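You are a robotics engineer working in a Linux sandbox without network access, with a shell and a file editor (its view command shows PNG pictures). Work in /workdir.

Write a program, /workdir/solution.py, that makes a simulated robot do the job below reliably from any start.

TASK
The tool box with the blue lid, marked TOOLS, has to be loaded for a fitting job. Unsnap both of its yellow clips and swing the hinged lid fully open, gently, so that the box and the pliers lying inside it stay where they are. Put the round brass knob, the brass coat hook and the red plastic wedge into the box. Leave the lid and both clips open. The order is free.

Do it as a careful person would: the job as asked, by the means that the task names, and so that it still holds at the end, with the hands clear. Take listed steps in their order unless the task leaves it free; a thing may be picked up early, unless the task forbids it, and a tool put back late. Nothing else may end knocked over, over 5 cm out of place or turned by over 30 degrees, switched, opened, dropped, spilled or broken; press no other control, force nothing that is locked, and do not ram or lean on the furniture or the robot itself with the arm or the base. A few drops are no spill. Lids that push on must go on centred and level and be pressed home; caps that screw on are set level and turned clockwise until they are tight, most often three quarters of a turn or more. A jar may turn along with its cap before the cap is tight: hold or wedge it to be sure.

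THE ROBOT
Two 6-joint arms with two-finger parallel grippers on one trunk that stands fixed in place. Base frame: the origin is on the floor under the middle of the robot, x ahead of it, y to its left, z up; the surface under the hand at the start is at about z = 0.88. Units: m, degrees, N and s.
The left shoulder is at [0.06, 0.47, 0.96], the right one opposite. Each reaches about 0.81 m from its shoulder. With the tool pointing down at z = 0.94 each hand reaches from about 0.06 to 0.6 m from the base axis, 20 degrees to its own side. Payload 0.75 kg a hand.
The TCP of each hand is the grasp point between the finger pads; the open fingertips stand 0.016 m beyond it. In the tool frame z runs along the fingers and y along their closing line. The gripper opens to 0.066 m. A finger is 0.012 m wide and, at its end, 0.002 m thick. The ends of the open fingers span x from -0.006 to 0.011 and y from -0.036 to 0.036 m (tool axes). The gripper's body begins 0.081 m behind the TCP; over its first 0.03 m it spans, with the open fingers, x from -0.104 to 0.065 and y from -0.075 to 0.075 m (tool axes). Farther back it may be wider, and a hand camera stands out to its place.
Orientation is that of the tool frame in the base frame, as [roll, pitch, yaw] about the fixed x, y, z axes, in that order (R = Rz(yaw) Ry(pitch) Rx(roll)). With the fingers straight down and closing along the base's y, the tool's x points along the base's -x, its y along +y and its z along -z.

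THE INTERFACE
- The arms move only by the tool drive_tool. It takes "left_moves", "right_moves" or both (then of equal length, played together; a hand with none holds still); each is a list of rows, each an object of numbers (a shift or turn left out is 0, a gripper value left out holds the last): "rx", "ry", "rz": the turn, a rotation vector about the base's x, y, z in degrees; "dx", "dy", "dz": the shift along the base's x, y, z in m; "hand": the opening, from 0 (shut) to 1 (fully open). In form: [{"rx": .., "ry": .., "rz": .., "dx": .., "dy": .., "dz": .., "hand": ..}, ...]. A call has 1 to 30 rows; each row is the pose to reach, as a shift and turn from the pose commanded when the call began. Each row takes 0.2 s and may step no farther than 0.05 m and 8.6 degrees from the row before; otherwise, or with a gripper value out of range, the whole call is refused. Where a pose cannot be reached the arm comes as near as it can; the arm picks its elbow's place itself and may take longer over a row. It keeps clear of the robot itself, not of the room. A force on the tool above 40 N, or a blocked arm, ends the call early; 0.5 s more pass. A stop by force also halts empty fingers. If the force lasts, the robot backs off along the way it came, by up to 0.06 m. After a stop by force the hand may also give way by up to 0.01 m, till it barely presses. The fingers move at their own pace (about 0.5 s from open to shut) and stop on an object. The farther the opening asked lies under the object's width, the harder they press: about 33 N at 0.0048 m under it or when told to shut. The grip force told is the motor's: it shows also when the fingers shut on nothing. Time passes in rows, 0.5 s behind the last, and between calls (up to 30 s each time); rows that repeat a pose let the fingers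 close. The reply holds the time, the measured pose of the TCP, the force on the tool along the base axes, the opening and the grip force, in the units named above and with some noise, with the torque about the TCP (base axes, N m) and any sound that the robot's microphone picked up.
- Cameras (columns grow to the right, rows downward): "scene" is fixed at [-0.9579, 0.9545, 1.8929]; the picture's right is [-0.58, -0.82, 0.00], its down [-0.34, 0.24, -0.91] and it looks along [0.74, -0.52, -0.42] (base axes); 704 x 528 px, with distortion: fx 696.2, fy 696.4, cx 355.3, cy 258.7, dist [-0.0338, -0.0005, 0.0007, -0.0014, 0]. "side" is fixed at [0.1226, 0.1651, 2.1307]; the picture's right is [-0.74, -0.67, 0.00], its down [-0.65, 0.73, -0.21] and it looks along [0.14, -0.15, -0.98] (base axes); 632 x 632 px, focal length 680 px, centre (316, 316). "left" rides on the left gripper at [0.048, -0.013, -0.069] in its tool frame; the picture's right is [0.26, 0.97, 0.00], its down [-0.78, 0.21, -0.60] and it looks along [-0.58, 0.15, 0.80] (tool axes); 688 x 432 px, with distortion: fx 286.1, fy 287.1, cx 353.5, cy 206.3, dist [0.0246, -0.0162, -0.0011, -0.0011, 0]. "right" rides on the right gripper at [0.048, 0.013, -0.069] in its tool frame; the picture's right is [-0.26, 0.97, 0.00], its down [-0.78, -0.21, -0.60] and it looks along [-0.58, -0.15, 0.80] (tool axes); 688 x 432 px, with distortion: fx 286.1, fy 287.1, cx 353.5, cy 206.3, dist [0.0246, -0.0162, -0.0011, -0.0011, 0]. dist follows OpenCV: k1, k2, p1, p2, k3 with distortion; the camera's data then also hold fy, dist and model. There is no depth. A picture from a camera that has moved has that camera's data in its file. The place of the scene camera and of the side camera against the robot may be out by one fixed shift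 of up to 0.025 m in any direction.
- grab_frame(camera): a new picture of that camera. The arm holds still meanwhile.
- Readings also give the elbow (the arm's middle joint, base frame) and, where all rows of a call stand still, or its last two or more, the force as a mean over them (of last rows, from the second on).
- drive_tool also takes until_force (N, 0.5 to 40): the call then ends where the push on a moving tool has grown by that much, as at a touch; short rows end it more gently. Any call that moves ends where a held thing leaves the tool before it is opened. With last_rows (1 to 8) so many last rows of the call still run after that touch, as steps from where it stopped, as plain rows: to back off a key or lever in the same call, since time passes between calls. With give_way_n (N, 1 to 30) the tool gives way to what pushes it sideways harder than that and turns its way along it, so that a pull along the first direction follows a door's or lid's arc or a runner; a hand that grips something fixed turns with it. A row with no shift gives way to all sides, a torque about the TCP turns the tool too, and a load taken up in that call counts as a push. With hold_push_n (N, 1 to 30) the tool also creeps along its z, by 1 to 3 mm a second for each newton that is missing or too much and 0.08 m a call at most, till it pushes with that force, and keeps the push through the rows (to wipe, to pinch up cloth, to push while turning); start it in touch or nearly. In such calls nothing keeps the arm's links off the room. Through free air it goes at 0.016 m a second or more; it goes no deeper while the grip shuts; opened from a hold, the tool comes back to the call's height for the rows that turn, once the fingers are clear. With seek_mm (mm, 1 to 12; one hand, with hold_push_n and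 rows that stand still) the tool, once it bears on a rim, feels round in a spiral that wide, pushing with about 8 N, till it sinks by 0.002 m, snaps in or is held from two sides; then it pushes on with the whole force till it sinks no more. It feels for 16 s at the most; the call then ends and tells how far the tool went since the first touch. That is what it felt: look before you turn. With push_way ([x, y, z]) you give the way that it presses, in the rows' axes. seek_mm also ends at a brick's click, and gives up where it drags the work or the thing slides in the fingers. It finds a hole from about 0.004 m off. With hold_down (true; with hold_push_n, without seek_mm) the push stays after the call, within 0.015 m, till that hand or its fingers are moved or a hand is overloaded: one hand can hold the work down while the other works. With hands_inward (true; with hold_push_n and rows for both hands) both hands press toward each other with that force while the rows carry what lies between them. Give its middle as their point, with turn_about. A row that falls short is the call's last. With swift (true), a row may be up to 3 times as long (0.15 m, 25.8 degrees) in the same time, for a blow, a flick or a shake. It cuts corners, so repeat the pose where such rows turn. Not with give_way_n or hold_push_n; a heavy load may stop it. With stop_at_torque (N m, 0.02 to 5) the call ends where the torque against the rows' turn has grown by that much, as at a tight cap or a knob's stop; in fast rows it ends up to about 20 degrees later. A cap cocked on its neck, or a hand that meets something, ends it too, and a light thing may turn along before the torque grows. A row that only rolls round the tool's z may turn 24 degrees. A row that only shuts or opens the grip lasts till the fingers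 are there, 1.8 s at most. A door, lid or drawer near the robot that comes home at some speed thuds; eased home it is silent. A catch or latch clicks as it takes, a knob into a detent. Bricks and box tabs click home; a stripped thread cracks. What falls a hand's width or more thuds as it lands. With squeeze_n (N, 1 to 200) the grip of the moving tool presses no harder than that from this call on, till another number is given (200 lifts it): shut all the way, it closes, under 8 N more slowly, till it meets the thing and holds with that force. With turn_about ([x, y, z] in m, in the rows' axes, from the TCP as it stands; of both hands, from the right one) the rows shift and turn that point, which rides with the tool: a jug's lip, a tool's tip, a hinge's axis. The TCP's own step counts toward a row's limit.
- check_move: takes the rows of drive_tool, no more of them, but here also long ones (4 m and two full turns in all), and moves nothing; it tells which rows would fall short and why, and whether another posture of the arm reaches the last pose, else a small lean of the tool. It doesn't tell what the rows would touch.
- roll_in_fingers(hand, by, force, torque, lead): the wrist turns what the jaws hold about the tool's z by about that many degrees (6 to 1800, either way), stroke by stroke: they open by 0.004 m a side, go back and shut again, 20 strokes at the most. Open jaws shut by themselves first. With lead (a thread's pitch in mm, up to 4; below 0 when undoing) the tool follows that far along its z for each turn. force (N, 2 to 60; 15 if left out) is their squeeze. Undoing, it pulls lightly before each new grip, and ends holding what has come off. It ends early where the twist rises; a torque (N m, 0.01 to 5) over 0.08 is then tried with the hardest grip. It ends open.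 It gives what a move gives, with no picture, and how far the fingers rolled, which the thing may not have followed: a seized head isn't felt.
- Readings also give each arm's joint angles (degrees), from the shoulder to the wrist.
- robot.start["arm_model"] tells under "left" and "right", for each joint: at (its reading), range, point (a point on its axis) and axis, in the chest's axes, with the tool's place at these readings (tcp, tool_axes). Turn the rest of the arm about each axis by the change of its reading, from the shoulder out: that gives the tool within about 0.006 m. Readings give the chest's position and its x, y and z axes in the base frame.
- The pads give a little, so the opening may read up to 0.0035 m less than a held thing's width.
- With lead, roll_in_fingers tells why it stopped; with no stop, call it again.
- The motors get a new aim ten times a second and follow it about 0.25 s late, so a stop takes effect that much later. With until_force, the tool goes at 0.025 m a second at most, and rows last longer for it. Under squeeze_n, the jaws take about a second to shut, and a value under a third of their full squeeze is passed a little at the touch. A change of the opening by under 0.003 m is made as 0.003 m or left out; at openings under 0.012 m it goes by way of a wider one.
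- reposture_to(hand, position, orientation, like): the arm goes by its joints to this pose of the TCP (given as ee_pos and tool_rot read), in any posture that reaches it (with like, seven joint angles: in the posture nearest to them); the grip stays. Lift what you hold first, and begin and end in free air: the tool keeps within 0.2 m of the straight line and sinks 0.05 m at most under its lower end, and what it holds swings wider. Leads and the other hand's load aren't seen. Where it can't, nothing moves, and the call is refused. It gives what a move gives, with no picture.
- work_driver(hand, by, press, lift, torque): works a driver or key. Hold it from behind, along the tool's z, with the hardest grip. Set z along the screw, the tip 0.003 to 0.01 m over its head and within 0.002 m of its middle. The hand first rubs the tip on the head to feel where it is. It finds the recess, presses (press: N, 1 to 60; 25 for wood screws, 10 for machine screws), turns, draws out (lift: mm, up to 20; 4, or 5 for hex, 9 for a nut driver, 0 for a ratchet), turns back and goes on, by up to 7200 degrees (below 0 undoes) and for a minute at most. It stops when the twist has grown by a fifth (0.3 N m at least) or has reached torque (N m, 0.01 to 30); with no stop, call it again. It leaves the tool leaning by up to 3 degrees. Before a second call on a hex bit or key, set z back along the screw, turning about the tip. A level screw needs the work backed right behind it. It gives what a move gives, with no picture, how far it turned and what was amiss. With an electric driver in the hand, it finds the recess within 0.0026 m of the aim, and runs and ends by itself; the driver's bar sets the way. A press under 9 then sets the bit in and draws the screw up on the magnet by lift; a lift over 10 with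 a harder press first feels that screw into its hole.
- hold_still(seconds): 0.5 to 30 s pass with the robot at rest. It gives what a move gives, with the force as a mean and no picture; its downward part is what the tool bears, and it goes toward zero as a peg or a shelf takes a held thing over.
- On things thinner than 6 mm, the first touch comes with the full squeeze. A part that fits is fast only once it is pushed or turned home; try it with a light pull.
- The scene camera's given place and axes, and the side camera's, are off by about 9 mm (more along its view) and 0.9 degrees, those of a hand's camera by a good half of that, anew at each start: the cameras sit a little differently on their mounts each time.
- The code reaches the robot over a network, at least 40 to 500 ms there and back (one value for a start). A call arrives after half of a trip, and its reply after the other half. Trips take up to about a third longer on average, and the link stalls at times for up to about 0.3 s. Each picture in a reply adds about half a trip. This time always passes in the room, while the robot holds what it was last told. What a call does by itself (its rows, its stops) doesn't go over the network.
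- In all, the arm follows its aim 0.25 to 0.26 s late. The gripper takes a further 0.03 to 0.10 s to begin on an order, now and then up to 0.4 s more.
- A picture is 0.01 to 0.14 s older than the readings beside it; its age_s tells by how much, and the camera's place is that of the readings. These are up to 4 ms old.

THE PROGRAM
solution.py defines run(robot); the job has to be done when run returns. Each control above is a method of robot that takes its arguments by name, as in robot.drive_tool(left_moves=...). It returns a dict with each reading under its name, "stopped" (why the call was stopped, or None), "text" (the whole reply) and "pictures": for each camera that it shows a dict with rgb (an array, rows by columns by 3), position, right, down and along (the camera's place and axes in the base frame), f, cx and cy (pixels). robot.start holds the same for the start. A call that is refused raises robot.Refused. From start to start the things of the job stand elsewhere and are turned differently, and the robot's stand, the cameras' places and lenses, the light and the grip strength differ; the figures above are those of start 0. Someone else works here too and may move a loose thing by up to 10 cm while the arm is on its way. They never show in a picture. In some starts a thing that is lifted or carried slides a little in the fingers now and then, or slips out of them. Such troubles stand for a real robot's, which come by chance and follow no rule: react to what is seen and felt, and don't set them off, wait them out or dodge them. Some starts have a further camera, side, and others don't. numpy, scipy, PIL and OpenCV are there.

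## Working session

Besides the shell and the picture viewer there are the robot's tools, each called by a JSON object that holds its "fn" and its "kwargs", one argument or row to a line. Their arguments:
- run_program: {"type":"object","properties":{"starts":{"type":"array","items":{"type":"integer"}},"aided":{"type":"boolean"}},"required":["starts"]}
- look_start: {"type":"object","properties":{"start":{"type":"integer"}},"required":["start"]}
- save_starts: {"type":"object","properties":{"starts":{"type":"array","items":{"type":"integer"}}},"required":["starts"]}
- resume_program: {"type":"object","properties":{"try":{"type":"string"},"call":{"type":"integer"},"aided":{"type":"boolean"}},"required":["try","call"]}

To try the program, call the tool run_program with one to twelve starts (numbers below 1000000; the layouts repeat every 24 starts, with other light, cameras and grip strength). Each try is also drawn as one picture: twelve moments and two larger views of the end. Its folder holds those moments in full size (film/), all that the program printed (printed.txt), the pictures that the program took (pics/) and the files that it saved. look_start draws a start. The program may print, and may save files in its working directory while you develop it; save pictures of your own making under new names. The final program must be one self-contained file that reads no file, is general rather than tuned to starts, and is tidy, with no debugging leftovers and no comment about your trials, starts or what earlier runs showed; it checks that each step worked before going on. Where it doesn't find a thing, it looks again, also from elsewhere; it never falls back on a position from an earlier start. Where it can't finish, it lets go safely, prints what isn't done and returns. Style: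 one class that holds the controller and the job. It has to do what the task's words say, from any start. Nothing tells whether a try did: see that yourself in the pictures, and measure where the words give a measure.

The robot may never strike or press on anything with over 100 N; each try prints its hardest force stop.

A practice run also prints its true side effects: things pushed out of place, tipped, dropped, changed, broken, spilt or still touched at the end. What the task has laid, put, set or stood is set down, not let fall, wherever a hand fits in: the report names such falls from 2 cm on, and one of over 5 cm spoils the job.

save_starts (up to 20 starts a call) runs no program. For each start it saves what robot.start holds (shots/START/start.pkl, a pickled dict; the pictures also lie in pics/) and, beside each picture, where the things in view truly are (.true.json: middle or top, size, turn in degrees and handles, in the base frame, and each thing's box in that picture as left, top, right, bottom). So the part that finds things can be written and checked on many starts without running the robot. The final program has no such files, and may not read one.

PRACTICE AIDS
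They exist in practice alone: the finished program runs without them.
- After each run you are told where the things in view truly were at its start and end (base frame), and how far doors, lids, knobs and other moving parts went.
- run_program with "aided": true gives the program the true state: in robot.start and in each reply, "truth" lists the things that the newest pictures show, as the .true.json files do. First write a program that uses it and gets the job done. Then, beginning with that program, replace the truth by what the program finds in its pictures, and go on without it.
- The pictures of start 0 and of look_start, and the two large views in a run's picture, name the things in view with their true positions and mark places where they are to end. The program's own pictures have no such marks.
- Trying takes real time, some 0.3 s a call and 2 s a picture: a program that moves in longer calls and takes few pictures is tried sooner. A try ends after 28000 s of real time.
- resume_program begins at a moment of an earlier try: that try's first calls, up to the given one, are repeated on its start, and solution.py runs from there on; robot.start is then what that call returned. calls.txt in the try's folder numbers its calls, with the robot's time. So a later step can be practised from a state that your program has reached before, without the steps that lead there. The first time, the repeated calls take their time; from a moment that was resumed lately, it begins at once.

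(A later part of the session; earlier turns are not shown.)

```bash
cd /workdir; ls; ls dev runs; cat dev/lib0.py; echo ------; cat dev/lib1.py
```

```text
dev
pics
runs
shots
solution.py
start0
dev:
004_start1.sfm
004_start4.sfm
align.py
c1.png
c2.png
c3.png
crop.py
err.py
errfit.py
geo1.py
lib0.py
lib1.py
m1.png
m2.png
mont.py
ortho.py
sfm.py
snaps.py
summ.py

runs:
003_start1
004_start1
004_start4
005_start4
006_start4
007_start4
import numpy as np, pickle, time, os, sys
from scipy.spatial.transform import Rotation as Rot
np.set_printoptions(precision=4, suppress=True, linewidth=160)
def unit(v): v=np.asarray(v,float); return v/np.linalg.norm(v)
def frame(z,x):
    z=unit(z); x=np.asarray(x,float); x=unit(x-z*(x@z)); return np.c_[x,np.cross(z,x),z]
def rv(v): return Rot.from_rotvec(np.radians(v)).as_matrix()
class X:
    def __init__(s,robot):
        s.r=robot; s.last=robot.start; s.n=0; s.log=[]
    def pose(s,h):
        return np.array(s.last[h+'_ee_pos'],float), Rot.from_euler('xyz',s.last[h+'_tool_rot'],degrees=True).as_matrix()
    def show(s,h,tag=''):
        l=s.last
        print(tag,h,'t',l['time_s'],'p',l[h+'_ee_pos'],'r',l[h+'_tool_rot'],'F',l[h+'_force'],'T',l[h+'_torque'],'w',l[h+'_width'],l[h+'_grasp_force'],'q',l[h+'_joint angles'],'stop',l['stopped'], [ (k,l[k]) for k in l if 'sound' in k or 'hear' in k])
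    def rows(s,h,poses,hand=None):
        p0,R0=s.pose(h); out=[]; pa,Ra=p0,R0
        for p,R in poses:
            p=np.array(p,float); d=Rot.from_matrix(R@Ra.T).as_rotvec()
            n=max(1,int(np.ceil(max(np.linalg.norm(p-pa)/s.step,np.degrees(np.linalg.norm(d))/s.ang))))
            for i in range(1,n+1):
                pp=pa+(p-pa)*i/n; RR=Rot.from_rotvec(d*i/n).as_matrix()@Ra
                r=Rot.from_matrix(RR@R0.T).as_rotvec(degrees=True); dd=pp-p0
                row=dict(dx=dd[0],dy=dd[1],dz=dd[2],rx=r[0],ry=r[1],rz=r[2])
                row={k:float(v) for k,v in row.items()}
                if hand is not None: row['hand']=hand
                out.append(row)
            pa,Ra=p,R
        return out
    step=0.03; ang=6
    def go(s,h,p,R=None,hand=None,fix=0,step=0.03,ang=6,**kw):
        if R is None: R=s.pose(h)[1]
        s.step=step; s.ang=ang
        for it in range(6):
            rows=s.rows(h,[(p,R)],hand)
            s.last=s.r.drive_tool(**{h+'_moves':rows[:30]},**kw)
            if len(rows)<=30 or s.last['stopped']: break
        s.show(h,'go')
        for i in range(fix):
            s.last=s.r.drive_tool(**{h+'_moves':s.rows(h,[(p,R)],hand)}); s.show(h,'fix')
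    def grip(s,h,v,**kw):
        s.last=s.r.drive_tool(**{h+'_moves':[{'hand':v}]},**kw); s.show(h,'grip')
    def snap(s,cam,tag=''):
        r=s.r.grab_frame(camera=cam)
        d={k:v for k,v in r.items()}; d['before']={k:v for k,v in s.last.items() if k!='pictures'}; d['tag']=tag
        pickle.dump(d,open(f'snap{s.n:03d}_{cam}.pkl','wb')); s.n+=1
        if 'truth' in r:
            print('   snap',s.n-1,cam,tag,[(t['name'][9:],t['now']) for t in r['truth'] if 'tool box ' in t['name']])
        return r
    def truth(s,name):
        for t in s.r.start['truth']:
            if t['name']==name: return t
def Rx(a): c,s=np.cos(a),np.sin(a); return np.array([[1,0,0],[0,c,-s],[0,s,c]])
def Ry(a): c,s=np.cos(a),np.sin(a); return np.array([[c,0,s],[0,1,0],[-s,0,c]])
def Rz(a): c,s=np.cos(a),np.sin(a); return np.array([[c,-s,0],[s,c,0],[0,0,1]])
W2T=np.array([[0,0,1],[0,1,0],[-1,0,0.]])
LO=np.array([-175,-104,2,-175,-105,-175.]);HI=np.array([175,70,178,175,126,175.])
def sgn(h): return np.array([-1,1,1,-1,1,-1.]) if h=='left' else np.ones(6)
def shoulder(h): return np.array([0.06,0.47 if h=='left' else -0.47,0.96])
def q6(q): return np.delete(np.array(q,float),2)
def fk(h,q,full=False):
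    a=np.radians(q*sgn(h)); Ru=Rz(a[0])@Ry(a[1]); e=shoulder(h)+Ru@[0.06,0,0.3]
    Rf=Ru@Ry(a[2]-np.pi/2); w=e+Rf@[0.3,0,0]; Rw=Rf@Rx(a[3])@Ry(a[4]); R=Rw@Rx(a[5])@W2T
    p=w+0.1997*R[:,2]
    if full: return p,R,[shoulder(h),shoulder(h),e,w,w,w],[np.array([0,0,1.]),Ru[:,1],Ru[:,1],Rf[:,0],Rw[:,1],R[:,2]]
    return p,R
def ik(h,p,R,near=None):
    w=np.asarray(p)-0.1997*R[:,2]-shoulder(h); a1=np.arctan2(w[1],w[0]); r=np.hypot(w[0],w[1]); d=np.linalg.norm(w)
    L=np.hypot(0.06,0.3)
    if d>L+0.3-1e-4 or d<0.05: return None
    a2=np.arctan2(r,w[2])-np.arccos((L*L+d*d-0.09)/(2*L*d))-np.arctan2(0.06,0.3)
    e=Ry(a2)@[0.06,0,0.3]; pit=np.arctan2(-(w[2]-e[2]),r-e[0]); a3=pit-a2+np.pi/2
    M=(Rz(a1)@Ry(pit)).T@R@W2T.T
    b=np.arccos(np.clip(M[0,0],-1,1)); a4=np.arctan2(M[1,0],-M[2,0]); a6=np.arctan2(M[0,1],M[0,2])
    q=np.degrees([a1,a2,a3,a4,b,a6])*sgn(h)
    return q
def ok(q,m=2): return q is not None and (q>LO+m).all() and (q<HI-m).all()
------
class Y(X):
    def __init__(s,robot,off):
        X.__init__(s,robot); s.off={h:np.array(off[h])*sgn(h) for h in off}; s.cmd={h:s.pose(h) for h in off}; s.trace=[]
    def qm(s,h): return ik(h,*s.pose(h))
    def true(s,h): return fk(h,s.qm(h)+s.off[h])
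    def qof(s,h,p,R):
        q=ik(h,p,R); assert ok(q,0),(p,q); return q-s.off[h]
    def send(s,h,qs,hand=None,tag='',**kw):
        for k in range(0,len(qs),30):
            p0,R0=s.cmd[h]; rows=[]
            for q in qs[k:k+30]:
                p,R=fk(h,q); r=Rot.from_matrix(R@R0.T).as_rotvec(degrees=True)
                rows.append({k:float(v) for k,v in zip(('dx','dy','dz','rx','ry','rz'),np.r_[p-p0,r])})
                if hand is not None: rows[-1]['hand']=hand
            s.last=s.r.drive_tool(**{h+'_moves':rows},**kw); s.cmd[h]=(p,R)
            if s.last['stopped']: print('STOP',s.last['stopped']); s.cmd[h]=s.pose(h); break
        l=s.last; qc=ik(h,*s.cmd[h]); s.trace.append((h,qc,s.qm(h),tag)); pickle.dump(s.trace,open('trace.pkl','wb'))
        extra=[x for x in l['text'].split('\n') if not x.startswith(('left','right','chest','time'))]
        print(tag,h[0],'p',s.true(h)[0],'dq',(s.qm(h)-qc).round(1),'F',l[h+'_force'],'T',l[h+'_torque'],'w',l[h+'_width'],extra,[t['now'] for t in l.get('truth',[]) if 'tool box ' in t['name']])
    def dense(s,h,qs,step,ang):
        out=[]; a=ik(h,*s.cmd[h])
        for b in qs:
            n=1
            while True:
                P=[fk(h,a+(b-a)*i/n) for i in range(n+1)]
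                if all(np.linalg.norm(u[0]-v[0])<=step and np.degrees(Rot.from_matrix(u[1]@v[1].T).magnitude())<=ang for u,v in zip(P,P[1:])): break
                n+=1
            out+=[a+(b-a)*i/n for i in range(1,n+1)]; a=b
        return out
    def jgo(s,h,p,R,hand=None,fix=0,step=0.035,ang=7,tag='go',**kw):
        q=s.qof(h,p,R); s.send(h,s.dense(h,[q],step,ang),hand,tag,**kw)
        for i in range(fix): s.send(h,[ik(h,*s.cmd[h])+q-s.qm(h)],hand,'fix')
    def path(s,h,poses,hand=None,step=0.02,ang=6,tag='path',**kw):
        d=ik(h,*s.cmd[h])-s.qm(h) if kw.pop('keep',True) else 0
        s.send(h,s.dense(h,[s.qof(h,p,R)+d for p,R in poses],step,ang),hand,tag,**kw)
    def grip(s,h,v,**kw): s.send(h,[ik(h,*s.cmd[h])],v,'grip',**kw)
```

```bash
cd /workdir; tail -n 80 solution.py; echo -----; head -40 runs/007_start4/printed.txt | cut -c1-260
```

```text
def sgn(h): return np.array([-1,1,1,-1,1,-1.]) if h=='left' else np.ones(6)
def shoulder(h): return np.array([0.06,0.47 if h=='left' else -0.47,0.96])
def q6(q): return np.delete(np.array(q,float),2)
def fk(h,q,full=False):
    a=np.radians(q*sgn(h)); Ru=Rz(a[0])@Ry(a[1]); e=shoulder(h)+Ru@[0.06,0,0.3]
    Rf=Ru@Ry(a[2]-np.pi/2); w=e+Rf@[0.3,0,0]; Rw=Rf@Rx(a[3])@Ry(a[4]); R=Rw@Rx(a[5])@W2T
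    p=w+0.1997*R[:,2]
    if full: return p,R,[shoulder(h),shoulder(h),e,w,w,w],[np.array([0,0,1.]),Ru[:,1],Ru[:,1],Rf[:,0],Rw[:,1],R[:,2]]
    return p,R
def ik(h,p,R,near=None):
    w=np.asarray(p)-0.1997*R[:,2]-shoulder(h); a1=np.arctan2(w[1],w[0]); r=np.hypot(w[0],w[1]); d=np.linalg.norm(w)
    L=np.hypot(0.06,0.3)
    if d>L+0.3-1e-4 or d<0.05: return None
    a2=np.arctan2(r,w[2])-np.arccos((L*L+d*d-0.09)/(2*L*d))-np.arctan2(0.06,0.3)
    e=Ry(a2)@[0.06,0,0.3]; pit=np.arctan2(-(w[2]-e[2]),r-e[0]); a3=pit-a2+np.pi/2
    M=(Rz(a1)@Ry(pit)).T@R@W2T.T
    b=np.arccos(np.clip(M[0,0],-1,1)); a4=np.arctan2(M[1,0],-M[2,0]); a6=np.arctan2(M[0,1],M[0,2])
    q=np.degrees([a1,a2,a3,a4,b,a6])*sgn(h)
    return q
def ok(q,m=2): return q is not None and (q>LO+m).all() and (q<HI-m).all()
class Y(X):
    def __init__(s,robot,off):
        X.__init__(s,robot); s.off={h:np.array(off[h])*sgn(h) for h in off}; s.cmd={h:s.pose(h) for h in off}; s.trace=[]
    def qm(s,h): return ik(h,*s.pose(h))
    def true(s,h): return fk(h,s.qm(h)+s.off[h])
    def qof(s,h,p,R):
        q=ik(h,p,R); assert ok(q,0),(p,q); return q-s.off[h]
    def send(s,h,qs,hand=None,tag='',**kw):
        for k in range(0,len(qs),30):
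            p0,R0=s.cmd[h]; rows=[]
            for q in qs[k:k+30]:
                p,R=fk(h,q); r=Rot.from_matrix(R@R0.T).as_rotvec(degrees=True)
                rows.append({k:float(v) for k,v in zip(('dx','dy','dz','rx','ry','rz'),np.r_[p-p0,r])})
                if hand is not None: rows[-1]['hand']=hand
            s.last=s.r.drive_tool(**{h+'_moves':rows},**kw); s.cmd[h]=(p,R)
            if s.last['stopped']: print('STOP',s.last['stopped']); s.cmd[h]=s.pose(h); break
        l=s.last; qc=ik(h,*s.cmd[h]); s.trace.append((h,qc,s.qm(h),tag)); pickle.dump(s.trace,open('trace.pkl','wb'))
        extra=[x for x in l['text'].split('\n') if not x.startswith(('left','right','chest','time'))]
        print(tag,h[0],'p',s.true(h)[0],'dq',(s.qm(h)-qc).round(1),'F',l[h+'_force'],'T',l[h+'_torque'],'w',l[h+'_width'],extra,[t['now'] for t in l.get('truth',[]) if 'tool box ' in t['name']])
    def dense(s,h,qs,step,ang):
        out=[]; a=ik(h,*s.cmd[h])
        for b in qs:
            n=1
            while True:
                P=[fk(h,a+(b-a)*i/n) for i in range(n+1)]
                if all(np.linalg.norm(u[0]-v[0])<=step and np.degrees(Rot.from_matrix(u[1]@v[1].T).magnitude())<=ang for u,v in zip(P,P[1:])): break
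                n+=1
            out+=[a+(b-a)*i/n for i in range(1,n+1)]; a=b
        return out
    def jgo(s,h,p,R,hand=None,fix=0,step=0.035,ang=7,tag='go',**kw):
        q=s.qof(h,p,R); s.send(h,s.dense(h,[q],step,ang),hand,tag,**kw)
        for i in range(fix): s.send(h,[ik(h,*s.cmd[h])+q-s.qm(h)],hand,'fix')
    def path(s,h,poses,hand=None,step=0.02,ang=6,tag='path',**kw):
        d=ik(h,*s.cmd[h])-s.qm(h) if kw.pop('keep',True) else 0
        s.send(h,s.dense(h,[s.qof(h,p,R)+d for p,R in poses],step,ang),hand,tag,**kw)
    def grip(s,h,v,**kw): s.send(h,[ik(h,*s.cmd[h])],v,'grip',**kw)
def run(robot):
    x=Y(robot,dict(left=[-0.8,0.2,0.4,2.9,-0.9,-1.5],right=[-0.3,0.1,-0.4,1.8,0,0.2])); b=np.array([0.41,0.071,0])
    h='left'; H=b+[0.104,0,1.04]
    def FF(pit,yaw=-20): return Rz(np.radians(yaw))@Ry(np.radians(pit))@frame([1,0,0],[0,1,0])
    def at(a,r,d,F):
        a=np.radians(a); tip=H+r*np.array([-np.cos(a),0,np.sin(a)])+d*np.array([np.sin(a),0,np.cos(a)])
        return tip-0.016*F[:,2],F
    x.jgo('right',[0.34,-0.25,1.12],frame([0.0,1,0.3],[0,0,1]))
    x.jgo(h,[0.17,0.3,1.15],frame([1,-0.3,-1],[0,1,0]),hand=0)
    F=FF(10); p,_=at(0,0.211,-0.012,F)
    x.jgo(h,p+[-0.05,0,0],F,fix=1); x.snap(h)
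    x.path(h,[(p,F)],step=0.01); x.path(h,[(p,F)]); x.snap(h); x.snap('right')
    go=lambda a,r,d,F,tag: x.path(h,[at(a,r,d,F)],step=0.01,tag=tag+str(a),keep=False)
    go(6,0.211,-0.003,F,'a'); go(12,0.211,-0.003,FF(20),'a'); x.snap('right'); go(18,0.211,-0.003,FF(30),'a'); x.snap('right')
    go(18,0.185,-0.016,FF(30),'in'); x.snap('right')
    go(30,0.18,-0.006,FF(25),'a'); go(22,0.18,-0.006,FF(25),'back'); x.snap('right')
    for a,p in ((30,25),(40,20),(50,15)): go(a,0.18,-0.002,FF(p),'a')
    go(42,0.18,-0.002,FF(15),'back'); x.snap('right')
    for a,p in ((50,15),(60,10),(70,5)): go(a,0.18,-0.002,FF(p,-25),'a')
    go(62,0.18,-0.002,FF(5,-25),'back'); x.snap('right')
    for a in (70,80): go(a,0.18,-0.002,FF(0,-30),'a')
    go(72,0.18,-0.002,FF(0,-30),'back'); x.snap('right')
    for a in (80,85,90,93,96,99,102,104): go(a,0.18,-0.002,FF(0,-30),'a')
    x.snap('right'); go(80,0.18,-0.002,FF(0,-30),'back'); x.snap('right')
-----
go r p [ 0.3415 -0.2512  1.1232] dq [-0.5 -0.6 -0.9 -1.  -0.6  1.5] F [3.7, -2.1, 5.3] T [0.13, -0.11, 0.37] w 0.066 [] [90.0, 90.0, -0.0]
go l p [0.168  0.298  1.1498] dq [ 0.   0.9 -0.7  0.5  0.6  0.1] F [0.3, -8.3, 8.4] T [0.16, 0.15, 0.05] w 0.0 [] [90.0, 90.0, -0.0]
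go l p [0.2361 0.0779 1.0331] dq [ 0.4 -0.6 -0.2  1.2  0.1 -0.8] F [-2.0, -1.1, 5.1] T [0.04, -0.07, 0.33] w 0.0 [] [90.0, 90.0, -0.0]
fix l p [0.2386 0.0753 1.0295] dq [ 0.3 -0.3 -0.2  0.8 -0.  -0.6] F [-1.3, -2.8, 6.3] T [0.04, 0.04, 0.2] w 0.0 [] [90.0, 90.0, -0.0]
   snap 0 left  [('left latch', 90.0), ('right latch', 90.0), ('lid', -0.0)]
path l p [0.2879 0.078  1.0275] dq [ 0.2 -0.3  0.3  0.8 -0.1 -0.7] F [-2.6, 7.6, 3.2] T [0.02, -0.08, 0.3] w 0.0 [] [90.0, 90.0, -0.0]
path l p [0.2892 0.0775 1.0286] dq [ 0.  -0.2  0.6  0.6 -0.3 -0.7] F [-3.8, 11.8, 1.3] T [0.02, -0.1, 0.28] w 0.0 [] [90.0, 90.0, -0.0]
   snap 1 left  [('left latch', 90.0), ('right latch', 90.0), ('lid', -0.0)]
   snap 2 right  [('left latch', 90.0), ('right latch', 90.0), ('lid', -0.0)]
a6 l p [0.2893 0.0768 1.0397] dq [-0.1  2.   0.9  0.5 -0.4 -0. ] F [-0.2, -0.8, -12.6] T [-0.02, -0.3, 0.15] w 0.0 [] [90.0, 90.0, 1.4]
a12 l p [0.2905 0.0747 1.0644] dq [ 0.3  1.9  0.9  0.8 -0.1 -0.3] F [-4.4, 1.1, -10.8] T [0.04, -0.27, 0.24] w 0.0 [] [90.0, 90.0, 7.7]
   snap 3 right  [('left latch', 90.0), ('right latch', 90.0), ('lid', 7.7)]
a18 l p [0.2952 0.0712 1.0874] dq [0.6 2.2 0.7 0.6 0.3 0.2] F [-3.6, 0.2, -10.8] T [0.02, -0.21, 0.11] w 0.0 [] [90.0, 90.0, 13.7]
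   snap 4 right  [('left latch', 90.0), ('right latch', 90.0), ('lid', 13.7)]
in18 l p [0.3143 0.0718 1.0854] dq [ 0.6  0.4 -0.3  1.5 -0.  -1. ] F [-4.2, -6.7, 6.0] T [0.12, 0.09, 0.29] w 0.0 [] [90.0, 90.0, 13.5]
   snap 5 right  [('left latch', 90.0), ('right latch', 90.0), ('lid', 13.5)]
a30 l p [0.3353 0.0714 1.1136] dq [ 0.7  1.1  0.7  1.6 -0.  -0.5] F [-8.5, 4.0, -6.8] T [0.06, 0.1, 0.36] w 0.0 [] [90.0, 90.0, 21.0]
back22 l p [0.3322 0.0737 1.102 ] dq [-0.3  0.8 -0.5  1.6 -0.2 -1.1] F [2.8, -8.2, 3.3] T [-0.15, 0.16, -0.24] w 0.0 [] [90.0, 90.0, 18.1]
   snap 6 right  [('left latch', 90.0), ('right latch', 90.0), ('lid', 18.1)]
a30 l p [0.339  0.0726 1.118 ] dq [ 0.5  1.   0.9  0.8  0.  -0.3] F [-6.7, 4.2, -7.5] T [0.01, -0.22, 0.17] w 0.0 [] [90.0, 90.0, 22.5]
a40 l p [0.3562 0.0714 1.144 ] dq [ 0.5  1.   0.5  1.5  0.1 -0.8] F [-6.2, 4.5, -6.6] T [0.02, 0.15, 0.27] w 0.0 [] [90.0, 90.0, 30.4]
a50 l p [0.3772 0.0731 1.1691] dq [ 0.6  0.3  0.8  1.5  0.  -1. ] F [-8.1, 10.4, -7.0] T [0.04, 0.19, 0.27] w 0.0 [] [90.0, 90.0, 39.7]
back42 l p [0.3666 0.0729 1.1544] dq [-0.3  1.1 -0.5  1.5 -0.2 -1.3] F [6.0, -9.2, 4.4] T [-0.11, 0.18, -0.26] w 0.0 [] [90.0, 90.0, 34.5]
   snap 7 right  [('left latch', 90.0), ('right latch', 90.0), ('lid', 34.4)]
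a50 l p [0.3784 0.0686 1.159 ] dq [ 0.9  1.7  0.8  0.5  0.2 -0.3] F [-5.5, -2.7, -8.4] T [0.13, -0.13, 0.28] w 0.0 [] [90.0, 90.0, 37.9]
a60 l p [0.4039 0.0751 1.1877] dq [ 0.5  0.2  0.5  2.2  0.1 -1.6] F [-10.0, 12.4, -7.5] T [-0.04, 0.2, 0.26] w 0.0 [] [90.0, 90.0, 49.5]
a70 l p [0.4329 0.0752 1.202 ] dq [ 0.3 -0.   0.5  2.1 -0.5 -1.8] F [-12.0, 11.4, -5.5] T [0.0, 0.1, 0.26] w 0.0 [] [90.0, 90.0, 59.3]
back62 l p [0.4187 0.071  1.1831] dq [-0.3  1.9 -0.5  1.4 -0.6 -1.1] F [10.2, -13.8, 2.3] T [-0.1, 0.17, -0.28] w 0.0 [] [90.0, 90.0, 52.3]
   snap 8 right  [('left latch', 90.0), ('right latch', 90.0), ('lid', 52.2)]
a70 l p [0.4366 0.0701 1.1956] dq [ 0.5  1.4 -0.4  1.4 -0.5 -1.2] F [3.8, -11.8, 3.4] T [-0.09, -0.02, 0.28] w 0.0 [] [90.0, 90.0, 59.5]
a80 l p [0.4618 0.0748 1.2091] dq [ 0.6 -0.1  0.7  1.4 -0.4 -1.5] F [-13.2, 10.5, -6.2] T [0.0, -0.14, 0.24] w 0.0 [] [90.0, 90.0, 68.5]
back72 l p [0.4488 0.0717 1.1925] dq [-0.3  2.  -0.5  1.5 -0.9 -1.6] F [12.7, -14.0, 3.9] T [-0.06, 0.21, -0.26] w 0.0 [] [90.0, 90.0, 68.8]
   snap 9 right  [('left latch', 90.0), ('right latch', 90.0), ('lid', 68.8)]
a80 l p [0.4649 0.0776 1.2108] dq [ 0.2 -0.   0.5  1.8 -0.3 -1.8] F [-12.9, 11.4, -5.2] T [0.03, -0.13, 0.26] w 0.0 [] [90.0, 90.0, 69.5]
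a85 l p [0.4791 0.0767 1.2139] dq [ 0.4 -0.1  0.5  1.8 -0.3 -2. ] F [-12.7, 9.9, -4.5] T [0.01, -0.17, 0.25] w 0.0 [] [90.0, 90.0, 74.0]
a90 l p [0.495  0.0763 1.2154] dq [ 0.4 -0.1  0.3  2.8 -0.3 -2.9] F [-14.8, 9.9, -3.0] T [-0.07, -0.06, 0.22] w 0.0 [] [90.0, 90.0, 79.0]
a93 l p [0.5047 0.0765 1.2145] dq [ 0.4 -0.1  0.4  2.3 -0.1 -2.3] F [-13.3, 9.0, -3.0] T [0.0, -0.11, 0.28] w 0.0 [] [90.0, 90.0, 82.0]
a96 l p [0.5142 0.0765 1.2135] dq [ 0.4 -0.   0.4  2.6 -0.  -2.5] F [-13.1, 10.3, -3.6] T [0.0, -0.14, 0.3] w 0.0 [] [90.0, 90.0, 85.0]
a99 l p [0.5236 0.0768 1.2117] dq [ 0.3 -0.1  0.6  2.3 -0.3 -2.1] F [-13.6, 9.3, -1.6] T [-0.06, -0.03, 0.27] w 0.0 [] [90.0, 90.0, 88.1]
a102 l p [0.5334 0.0768 1.2108] dq [ 0.2 -0.   0.4  2.6 -0.4 -2.4] F [-13.9, 9.6, -2.8] T [-0.01, -0.15, 0.3] w 0.0 [] [90.0, 90.0, 91.3]
```

```bash
cd /workdir; cat dev/summ.py; python3 dev/summ.py | head -60; cat dev/sfm.py | head -80
```

```text
import json,glob,pickle,os,sys
import numpy as np
names=set()
for s in sorted(int(x) for x in os.listdir('shots')):
    th={}
    for f in glob.glob(f'shots/{s}/pics/*.true.json'):
        for t in json.load(open(f))['things']: th[t['name']]=t
    st=pickle.load(open(f'shots/{s}/start.pkl','rb'))
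    names|=set(n for n in th if 'drawer' not in n)
    def g(n):
        t=th.get(n)
        return '%6.3f %6.3f %5.0f'%(t['centre'][0],t['centre'][1],t['yaw']) if t else '        none       '
    p=st['pictures']
    print('%2d'%s,len(p),'box',g('tool box'),'|knob',g('cabinet knob'),'|hook',g('coat hook'),'|wedge',g('levelling wedge'),'|',g('parts cup')[:13],g('screw cup')[:13], th['tool box']['foot_top_z'])
print(names)
for s in sorted(int(x) for x in os.listdir('shots')):
    p=pickle.load(open(f'shots/{s}/start.pkl','rb'))['pictures']
    print(s,p['scene']['position'],p['scene']['f'],p['scene']['rgb'].shape[:2],p['side']['position'],p['side']['f'],p['side']['rgb'].shape[:2],p['left']['f'],p['left']['rgb'].shape[:2],p['left']['position'])
 0 4 box  0.410  0.110   -90 |knob  0.388 -0.169   -65 |hook  0.380  0.414   -33 |wedge  0.348 -0.329    41 |  0.370 -0.510  0.370  0.670 [0.88, 1.04]
 1 4 box  0.410 -0.059   -90 |knob  0.382 -0.343  -174 |hook  0.308  0.238   -34 |wedge  0.373 -0.516   119 |  0.370 -0.660  0.370  0.501 [0.88, 1.04]
 2 4 box  0.410 -0.123   -90 |knob  0.431 -0.408  -166 |hook  0.400  0.314   138 |wedge  0.514 -0.553   -16 |  0.370 -0.610  0.370  0.437 [0.88, 1.04]
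 3 4 box  0.371  0.050   -90 |knob  0.278 -0.258    71 |hook  0.444  0.376   -96 |wedge  0.536 -0.366   155 |  0.370 -0.510  0.331  0.610 [0.88, 1.04]
 4 4 box  0.410  0.073   -90 |knob  0.358 -0.260    35 |hook  0.331  0.360  -178 |wedge  0.443 -0.337   179 |  0.370 -0.560  0.370  0.633 [0.88, 1.04]
 5 4 box  0.410 -0.127   -90 |knob  0.287 -0.415    50 |hook  0.275  0.213    83 |wedge  0.547 -0.481   -84 |  0.370 -0.610  0.370  0.433 [0.88, 1.04]
 6 4 box  0.410 -0.057   -90 |knob  0.350 -0.367    28 |hook  0.327  0.283    98 |wedge  0.450 -0.431   102 |  0.370 -0.560  0.370  0.503 [0.88, 1.04]
 7 4 box  0.410  0.094   -90 |knob  0.440 -0.215  -141 |hook  0.303  0.406   174 |wedge  0.371 -0.304    13 |  0.370 -0.510  0.370  0.654 [0.88, 1.04]
 8 4 box  0.351 -0.050   -90 |knob  0.282 -0.353     7 |hook  0.327  0.326    19 |wedge  0.460 -0.400    56 |  0.370 -0.610  0.311  0.510 [0.88, 1.04]
 9 4 box  0.372  0.050   -90 |knob  0.335 -0.294    89 |hook  0.405  0.409   -62 |wedge  0.451 -0.270   -52 |  0.370 -0.510  0.332  0.610 [0.88, 1.04]
10 4 box  0.505 -0.200   -90 |knob  0.441 -0.534   -91 |hook  0.351  0.111    25 |wedge  0.592 -0.609    78 |  0.420 -0.760  0.465  0.360 [0.88, 1.04]
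11 4 box  0.410 -0.099   -90 |knob  0.281 -0.378  -134 |hook  0.323  0.250   140 |wedge  0.338 -0.505     7 |  0.370 -0.610  0.370  0.461 [0.88, 1.04]
12 4 box  0.410 -0.124   -90 |knob  0.310 -0.404    -6 |hook  0.422  0.301    81 |wedge  0.396 -0.486    26 |  0.370 -0.610  0.370  0.436 [0.88, 1.04]
13 4 box  0.410  0.087   -90 |knob  0.397 -0.214   -38 |hook  0.291  0.394   178 |wedge  0.484 -0.212    -2 |  0.370 -0.510  0.370  0.647 [0.88, 1.04]
14 4 box  0.410 -0.061   -90 |knob  0.327 -0.348    36 |hook  0.416  0.363    57 |wedge  0.426 -0.391   136 |  0.370 -0.560  0.370  0.499 [0.88, 1.04]
15 4 box  0.410  0.089   -90 |knob  0.400 -0.189   -77 |hook  0.304  0.416   167 |wedge  0.392 -0.322   162 |  0.370 -0.510  0.370  0.649 [0.88, 1.04]
16 4 box  0.410 -0.138   -90 |knob  0.268 -0.396   -60 |hook  0.452  0.236   -51 |wedge  0.536 -0.571  -173 |  0.370 -0.610  0.370  0.422 [0.88, 1.04]
17 4 box  0.410 -0.044   -90 |knob  0.266 -0.274    96 |hook  0.301  0.364    77 |wedge  0.515 -0.476   -25 |  0.370 -0.560  0.370  0.516 [0.88, 1.04]
18 4 box  0.410 -0.088   -90 |knob  0.325 -0.373   -68 |hook  0.320  0.307    55 |wedge  0.325 -0.490   114 |  0.370 -0.610  0.370  0.472 [0.88, 1.04]
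19 4 box  0.460 -0.123   -90 |knob  0.350 -0.401  -140 |hook  0.451  0.165  -173 |wedge  0.487 -0.467  -132 |  0.420 -0.610  0.420  0.437 [0.88, 1.04]
20 4 box  0.410 -0.082   -90 |knob  0.348 -0.475  -146 |hook  0.396  0.209   168 |wedge  0.447 -0.393   111 |  0.370 -0.710  0.370  0.478 [0.88, 1.04]
21 4 box  0.410  0.097   -90 |knob  0.410 -0.226    78 |hook  0.363  0.393   177 |wedge  0.549 -0.295   -10 |  0.370 -0.510  0.370  0.657 [0.88, 1.04]
22 4 box  0.410  0.072   -90 |knob  0.378 -0.292   148 |hook  0.371  0.404   -90 |wedge  0.530 -0.390   -28 |  0.370 -0.560  0.370  0.632 [0.88, 1.04]
23 4 box  0.410  0.083   -90 |knob  0.326 -0.223    89 |hook  0.313  0.414    87 |wedge  0.455 -0.371    87 |  0.370 -0.510  0.370  0.643 [0.88, 1.04]
24 4 box  0.410  0.110   -90 |knob  0.388 -0.169   -65 |hook  0.380  0.414   -33 |wedge  0.348 -0.329    41 |  0.370 -0.510  0.370  0.670 [0.88, 1.04]
25 4 box  0.410 -0.059   -90 |knob  0.382 -0.343  -174 |hook  0.308  0.238   -34 |wedge  0.373 -0.516   119 |  0.370 -0.660  0.370  0.501 [0.88, 1.04]
26 4 box  0.410 -0.123   -90 |knob  0.431 -0.408  -166 |hook  0.400  0.314   138 |wedge  0.514 -0.553   -16 |  0.370 -0.610  0.370  0.437 [0.88, 1.04]
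27 4 box  0.371  0.050   -90 |knob  0.278 -0.258    71 |hook  0.444  0.376   -96 |wedge  0.536 -0.366   155 |  0.370 -0.510  0.331  0.610 [0.88, 1.04]
28 4 box  0.410  0.073   -90 |knob  0.358 -0.260    35 |hook  0.331  0.360  -178 |wedge  0.443 -0.337   179 |  0.370 -0.560  0.370  0.633 [0.88, 1.04]
29 4 box  0.410 -0.127   -90 |knob  0.287 -0.415    50 |hook  0.275  0.213    83 |wedge  0.547 -0.481   -84 |  0.370 -0.610  0.370  0.433 [0.88, 1.04]
30 4 box  0.410 -0.057   -90 |knob  0.350 -0.367    28 |hook  0.327  0.283    98 |wedge  0.450 -0.431   102 |  0.370 -0.560  0.370  0.503 [0.88, 1.04]
31 4 box  0.410  0.094   -90 |knob  0.440 -0.215  -141 |hook  0.303  0.406   174 |wedge  0.371 -0.304    13 |  0.370 -0.510  0.370  0.654 [0.88, 1.04]
32 4 box  0.351 -0.050   -90 |knob  0.282 -0.353     7 |hook  0.327  0.326    19 |wedge  0.460 -0.400    56 |  0.370 -0.610  0.311  0.510 [0.88, 1.04]
33 4 box  0.372  0.050   -90 |knob  0.335 -0.294    89 |hook  0.405  0.409   -62 |wedge  0.451 -0.270   -52 |  0.370 -0.510  0.332  0.610 [0.88, 1.04]
34 4 box  0.505 -0.200   -90 |knob  0.441 -0.534   -91 |hook  0.351  0.111    25 |wedge  0.592 -0.609    78 |  0.420 -0.760  0.465  0.360 [0.88, 1.04]
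35 4 box  0.410 -0.099   -90 |knob  0.281 -0.378  -134 |hook  0.323  0.250   140 |wedge  0.338 -0.505     7 |  0.370 -0.610  0.370  0.461 [0.88, 1.04]
36 4 box  0.410 -0.124   -90 |knob  0.310 -0.404    -6 |hook  0.422  0.301    81 |wedge  0.396 -0.486    26 |  0.370 -0.610  0.370  0.436 [0.88, 1.04]
37 4 box  0.410  0.087   -90 |knob  0.397 -0.214   -38 |hook  0.291  0.394   178 |wedge  0.484 -0.212    -2 |  0.370 -0.510  0.370  0.647 [0.88, 1.04]
38 4 box  0.410 -0.061   -90 |knob  0.327 -0.348    36 |hook  0.416  0.363    57 |wedge  0.426 -0.391   136 |  0.370 -0.560  0.370  0.499 [0.88, 1.04]
39 4 box  0.410  0.089   -90 |knob  0.400 -0.189   -77 |hook  0.304  0.416   167 |wedge  0.392 -0.322   162 |  0.370 -0.510  0.370  0.649 [0.88, 1.04]
{'parts cup', 'coat hook', 'large angle bracket', 'small door bumper', 'tool box lid', 'levelling wedge', 'small inch hex nut', 'cabinet knob', 'large metric shelf pin', 'small loose tenon', 'large metric door bumper', 'medium door bumper', 'small angle bracket', 'medium inch hex nut', 'tool box left latch', 'tool box', 'small metric wire connector', 'tiny bed bolt', 'screw cup', 'tool box right latch', 'large shelf pin'}
0 [-0.9579  0.9545  1.8929] 696.2 (528, 704) [0.1226 0.1651 2.1307] 680.1 (632, 632) 286.1 (432, 688) [0.2528 0.4577 1.2284]
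1 [-0.5866 -0.542   1.4237] 641.8 (528, 704) [0.1707 0.1417 2.1993] 868.2 (632, 632) 286.1 (432, 688) [0.2524 0.4576 1.2284]
2 [-1.1081 -0.9593  1.9167] 696.2 (528, 704) [0.0101 0.1911 2.2022] 821.7 (632, 632) 286.1 (432, 688) [0.2527 0.4579 1.2278]
3 [ 0.2926 -0.1728  2.1823] 579.7 (528, 704) [0.1751 0.8864 2.2099] 868.2 (632, 632) 286.1 (432, 688) [0.2522 0.4571 1.2283]
4 [-0.1273 -0.7758  1.5028] 523.8 (528, 704) [ 0.0162 -0.2187  2.0614] 629.9 (632, 632) 286.1 (432, 688) [0.2526 0.4577 1.2283]
5 [-1.1626 -0.821   1.8645] 696.2 (528, 704) [ 0.0716 -0.2683  2.194 ] 749.9 (632, 632) 286.1 (432, 688) [0.2543 0.4573 1.2285]
6 [-0.6519 -0.9153  1.5811] 696.2 (528, 704) [-0.0569  0.1177  2.1434] 601.3 (632, 632) 286.1 (432, 688) [0.2532 0.4563 1.2289]
7 [-0.0563 -0.8632  1.3642] 532.7 (528, 704) [-0.0033 -0.0234  2.0966] 552.8 (632, 632) 286.1 (432, 688) [0.2532 0.4573 1.228 ]
8 [-0.8896 -0.6467  1.6054] 696.2 (528, 704) [0.0086 0.2424 2.156 ] 813.2 (632, 632) 286.1 (432, 688) [0.2534 0.4583 1.2283]
9 [0.0134 0.0228 2.1374] 603.2 (528, 704) [-0.0063 -0.5798  1.9297] 635.7 (632, 632) 286.1 (432, 688) [0.2531 0.4562 1.2283]
10 [-0.4776 -0.6418  1.5774] 591.2 (528, 704) [0.3339 0.0348 2.2821] 766.1 (632, 632) 286.1 (432, 688) [0.2528 0.4568 1.2283]
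11 [-0.5272 -0.544   1.4897] 580.1 (528, 704) [0.1561 0.024  2.1933] 779.4 (632, 632) 286.1 (432, 688) [0.2524 0.4584 1.2282]
12 [-0.7156 -0.7823  1.7369] 696.2 (528, 704) [0.3091 0.2494 2.1756] 700.1 (632, 632) 286.1 (432, 688) [0.2535 0.4571 1.2279]
13 [-0.0442 -0.8663  1.3279] 591.2 (528, 704) [0.1907 0.0959 2.1218] 781.9 (632, 632) 286.1 (432, 688) [0.2526 0.4574 1.228 ]
14 [-0.2996 -0.7199  1.5169] 551.3 (528, 704) [-0.0034 -0.0964  2.1301] 587.4 (632, 632) 286.1 (432, 688) [0.2535 0.4578 1.2283]
15 [-0.0298 -0.8276  1.561 ] 506.4 (528, 704) [2.2700e-02 1.1000e-03 2.1177e+00] 557.8 (632, 632) 286.1 (432, 688) [0.2529 0.4566 1.2284]
16 [-0.5156 -0.6973  1.4675] 643.5 (528, 704) [0.0912 0.1598 2.2322] 776.2 (632, 632) 286.1 (432, 688) [0.2528 0.4568 1.228 ]
17 [-0.7878 -0.7144  1.7385] 696.2 (528, 704) [ 0.2132 -0.1294  2.2371] 696.3 (632, 632) 286.1 (432, 688) [0.2537 0.457  1.2284]
18 [-1.025  -0.9628  1.9118] 696.2 (528, 704) [0.2211 0.0583 2.2003] 663.1 (632, 632) 286.1 (432, 688) [0.2532 0.4576 1.2282]
import sys,pickle,glob,cv2,numpy as np
sys.path.insert(0,'/workdir/dev')
from lib0 import *
import scipy.sparse as sp, scipy.sparse.linalg as spl
def K(c): return np.array([[c['f'],0,c['cx']],[0,c.get('fy',c['f']),c['cy']],[0,0,1]])
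def dist(c): return np.array(c.get('dist',np.zeros(5)),float)
def camR(c):
    u,_,v=np.linalg.svd(np.c_[c['right'],c['down'],c['along']]); return u@v
def norm(c,uv): return cv2.undistortPoints(np.array(uv,float).reshape(-1,1,2),K(c),dist(c)).reshape(-1,2)
def proj(c,P,R=None,t=None):
    R=camR(c) if R is None else R; t=c['position'] if t is None else t
    Q=(np.array(P,float).reshape(-1,3)-t)@R
    return cv2.projectPoints(Q,np.zeros(3),np.zeros(3),K(c),dist(c))[0].reshape(-1,2)
def load(d):
    S=[]
    for f in sorted(glob.glob(d+'/snap*.pkl')):
        s=pickle.load(open(f,'rb')); h=list(s['pictures'])[0]
        if h in('left','right'): S.append(dict(h=h,c=s['pictures'][h],b=s['before'],tag=s['tag'],f=f,truth=s.get('truth')))
    return S
def ba(Rs,ts,X,ci,pi,ob,R0,t0,iters=12,sc=1.0,pw=(1/0.3,1/0.1),free=None):
    n=len(Rs); m=len(X)
    for it in range(iters):
        Q=np.einsum('nij,ni->nj',Rs[ci],X[pi]-ts[ci]); z=np.maximum(Q[:,2],0.02)
        r=(Q[:,:2]/z[:,None]-ob)*286; e=np.linalg.norm(r,axis=1); w=1/np.sqrt(1+(e/sc)**2)
        Jq=np.zeros((len(ci),2,3)); Jq[:,0,0]=Jq[:,1,1]=286/z; Jq[:,:,2]=-286*Q[:,:2]/z[:,None]**2
        JX=np.einsum('nab,ncb->nac',Jq,Rs[ci]); d=X[pi]-ts[ci]
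        Jr=np.cross(JX,d[:,None,:]); J=np.concatenate([Jr,-JX,JX],2)*w[:,None,None]
        rows=np.repeat(np.arange(2*len(ci)),9); cols=np.concatenate([6*ci[:,None]+np.arange(6),6*n+3*pi[:,None]+np.arange(3)],1)
        A=sp.csr_matrix((J.ravel(),(rows,np.repeat(cols,2,0).ravel())),shape=(2*len(ci),6*n+3*m))
        pr=np.c_[Rot.from_matrix(Rs@R0.transpose(0,2,1)).as_rotvec(),ts-t0]; W=np.tile([pw[0]]*3+[pw[1]]*3,n)**2
        H=A.T@A+sp.diags(np.r_[W,np.full(3*m,3.0)]); g=A.T@(r*w[:,None]).ravel(); g[:6*n]+=W*pr.ravel()
        H=H.tocsr(); U=H[:6*n,:6*n].toarray(); Wm=H[:6*n,6*n:]
        V=np.tile(3.0*np.eye(3),(m,1,1)); JXw=JX*w[:,None,None]; np.add.at(V,pi,np.einsum('nai,naj->nij',JXw,JXw))
        Vi=sp.bsr_matrix((np.linalg.inv(V),np.arange(m),np.arange(m+1))).tocsr(); Y=Wm@Vi
        a=-np.linalg.solve(U-(Y@Wm.T).toarray(),g[:6*n]-Y@g[6*n:]); dx=np.r_[a,-Vi@(g[6*n:]+Wm.T@a)]
        dc=dx[:6*n].reshape(n,6); Rs=Rot.from_rotvec(dc[:,:3]).as_matrix()@Rs; ts=ts+dc[:,3:]; X=X+dx[6*n:].reshape(m,3)
    return Rs,ts,X,e
def sfm(S):
    sift=cv2.SIFT_create(contrastThreshold=0.015,enable_precise_upscale=True)
    for s in S:
        g=cv2.cvtColor(s['c']['rgb'],cv2.COLOR_RGB2GRAY)
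        mask=cv2.erode((cv2.medianBlur(g,9)>62).astype('uint8'),np.ones((5,5)))
        k,d=sift.detectAndCompute(g,mask); s['x']=norm(s['c'],[p.pt for p in k]); s['d']=np.sqrt(d/d.sum(1,keepdims=True))
    R0=np.array([camR(s['c']) for s in S]); t0=np.array([s['c']['position'] for s in S]); Rs,ts=R0.copy(),t0.copy()
    M={}; print('feat',[len(s['x']) for s in S[:5]],flush=True)
    for i in range(len(S)):
        for j in range(i):
            D=S[i]['d']@S[j]['d'].T; b=D.argmax(1); bb=D.argmax(0); two=np.partition(D,-2,1)[:,-2:]
            a=np.nonzero((bb[b]==np.arange(len(b)))&(np.sqrt(np.maximum(1-two[:,1],0)/np.maximum(1-two[:,0],1e-9))<0.8))[0]
            M[i,j]=(a,b[a])
    for rnd,(th,sc) in enumerate(((25,3),(5,1),(1.5,0.5),(1.0,0.4))):
        par={}
        def find(a):
            while par.setdefault(a,a)!=a: par[a]=par[par[a]]; a=par[a]
            return a
        pairs=[]
        for (i,j),(a,b) in M.items():
            if len(a)<12: continue
            u=np.c_[S[i]['x'][a],np.ones(len(a))]@Rs[i].T; v=np.c_[S[j]['x'][b],np.ones(len(a))]@Rs[j].T
            u/=np.linalg.norm(u,axis=1)[:,None]; v/=np.linalg.norm(v,axis=1)[:,None]; B=ts[j]-ts[i]
            if np.linalg.norm(B)<0.03: continue
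            nn=np.cross(u,B); e=abs((nn*v).sum(1))/np.linalg.norm(nn,axis=1)*286
            c=(u*v).sum(1); l1=(u@B-c*(v@B))/(1-c*c+1e-9); l2=l1*c-v@B; P=ts[i]+l1[:,None]*u
            g=(e<th)&(l1>0.05)&(l2>0.05)&(P[:,0]<0.9)&(P[:,2]>0.8)&(abs(P[:,1])<1)
            if rnd<2: g&=((abs(P[:,0]-0.61)<(0.08,0.04)[rnd])|(abs(P[:,2]-0.88)<0.05)|(abs(P[:,0]-0.3)<0.04))
            if g.sum()<8: continue
            if rnd==0:
                E,k=cv2.findEssentialMat(S[i]['x'][a[g]],S[j]['x'][b[g]],np.eye(3),cv2.RANSAC,0.999,1/286)
                if k is None: continue
                g[np.nonzero(g)[0][k.ravel()==0]]=False
            for aa,bb in zip(a[g],b[g]):
                if rnd==0: pairs.append([(i,aa),(j,bb)])
                else: par[find((i,aa))]=find((j,bb))
        if rnd==0: T=[pairs[k] for k in np.random.default_rng(0).permutation(len(pairs))[:7000]]
        else:
            T={}
            for a in list(par): T.setdefault(find(a),[]).append(a)
            T=[t for t in T.values() if len(set(i for i,_ in t))==len(t) and len(t)>=(2 if rnd==1 else 3)]
        X=[];ci=[];pi=[];ob=[]
        for t in T:
```

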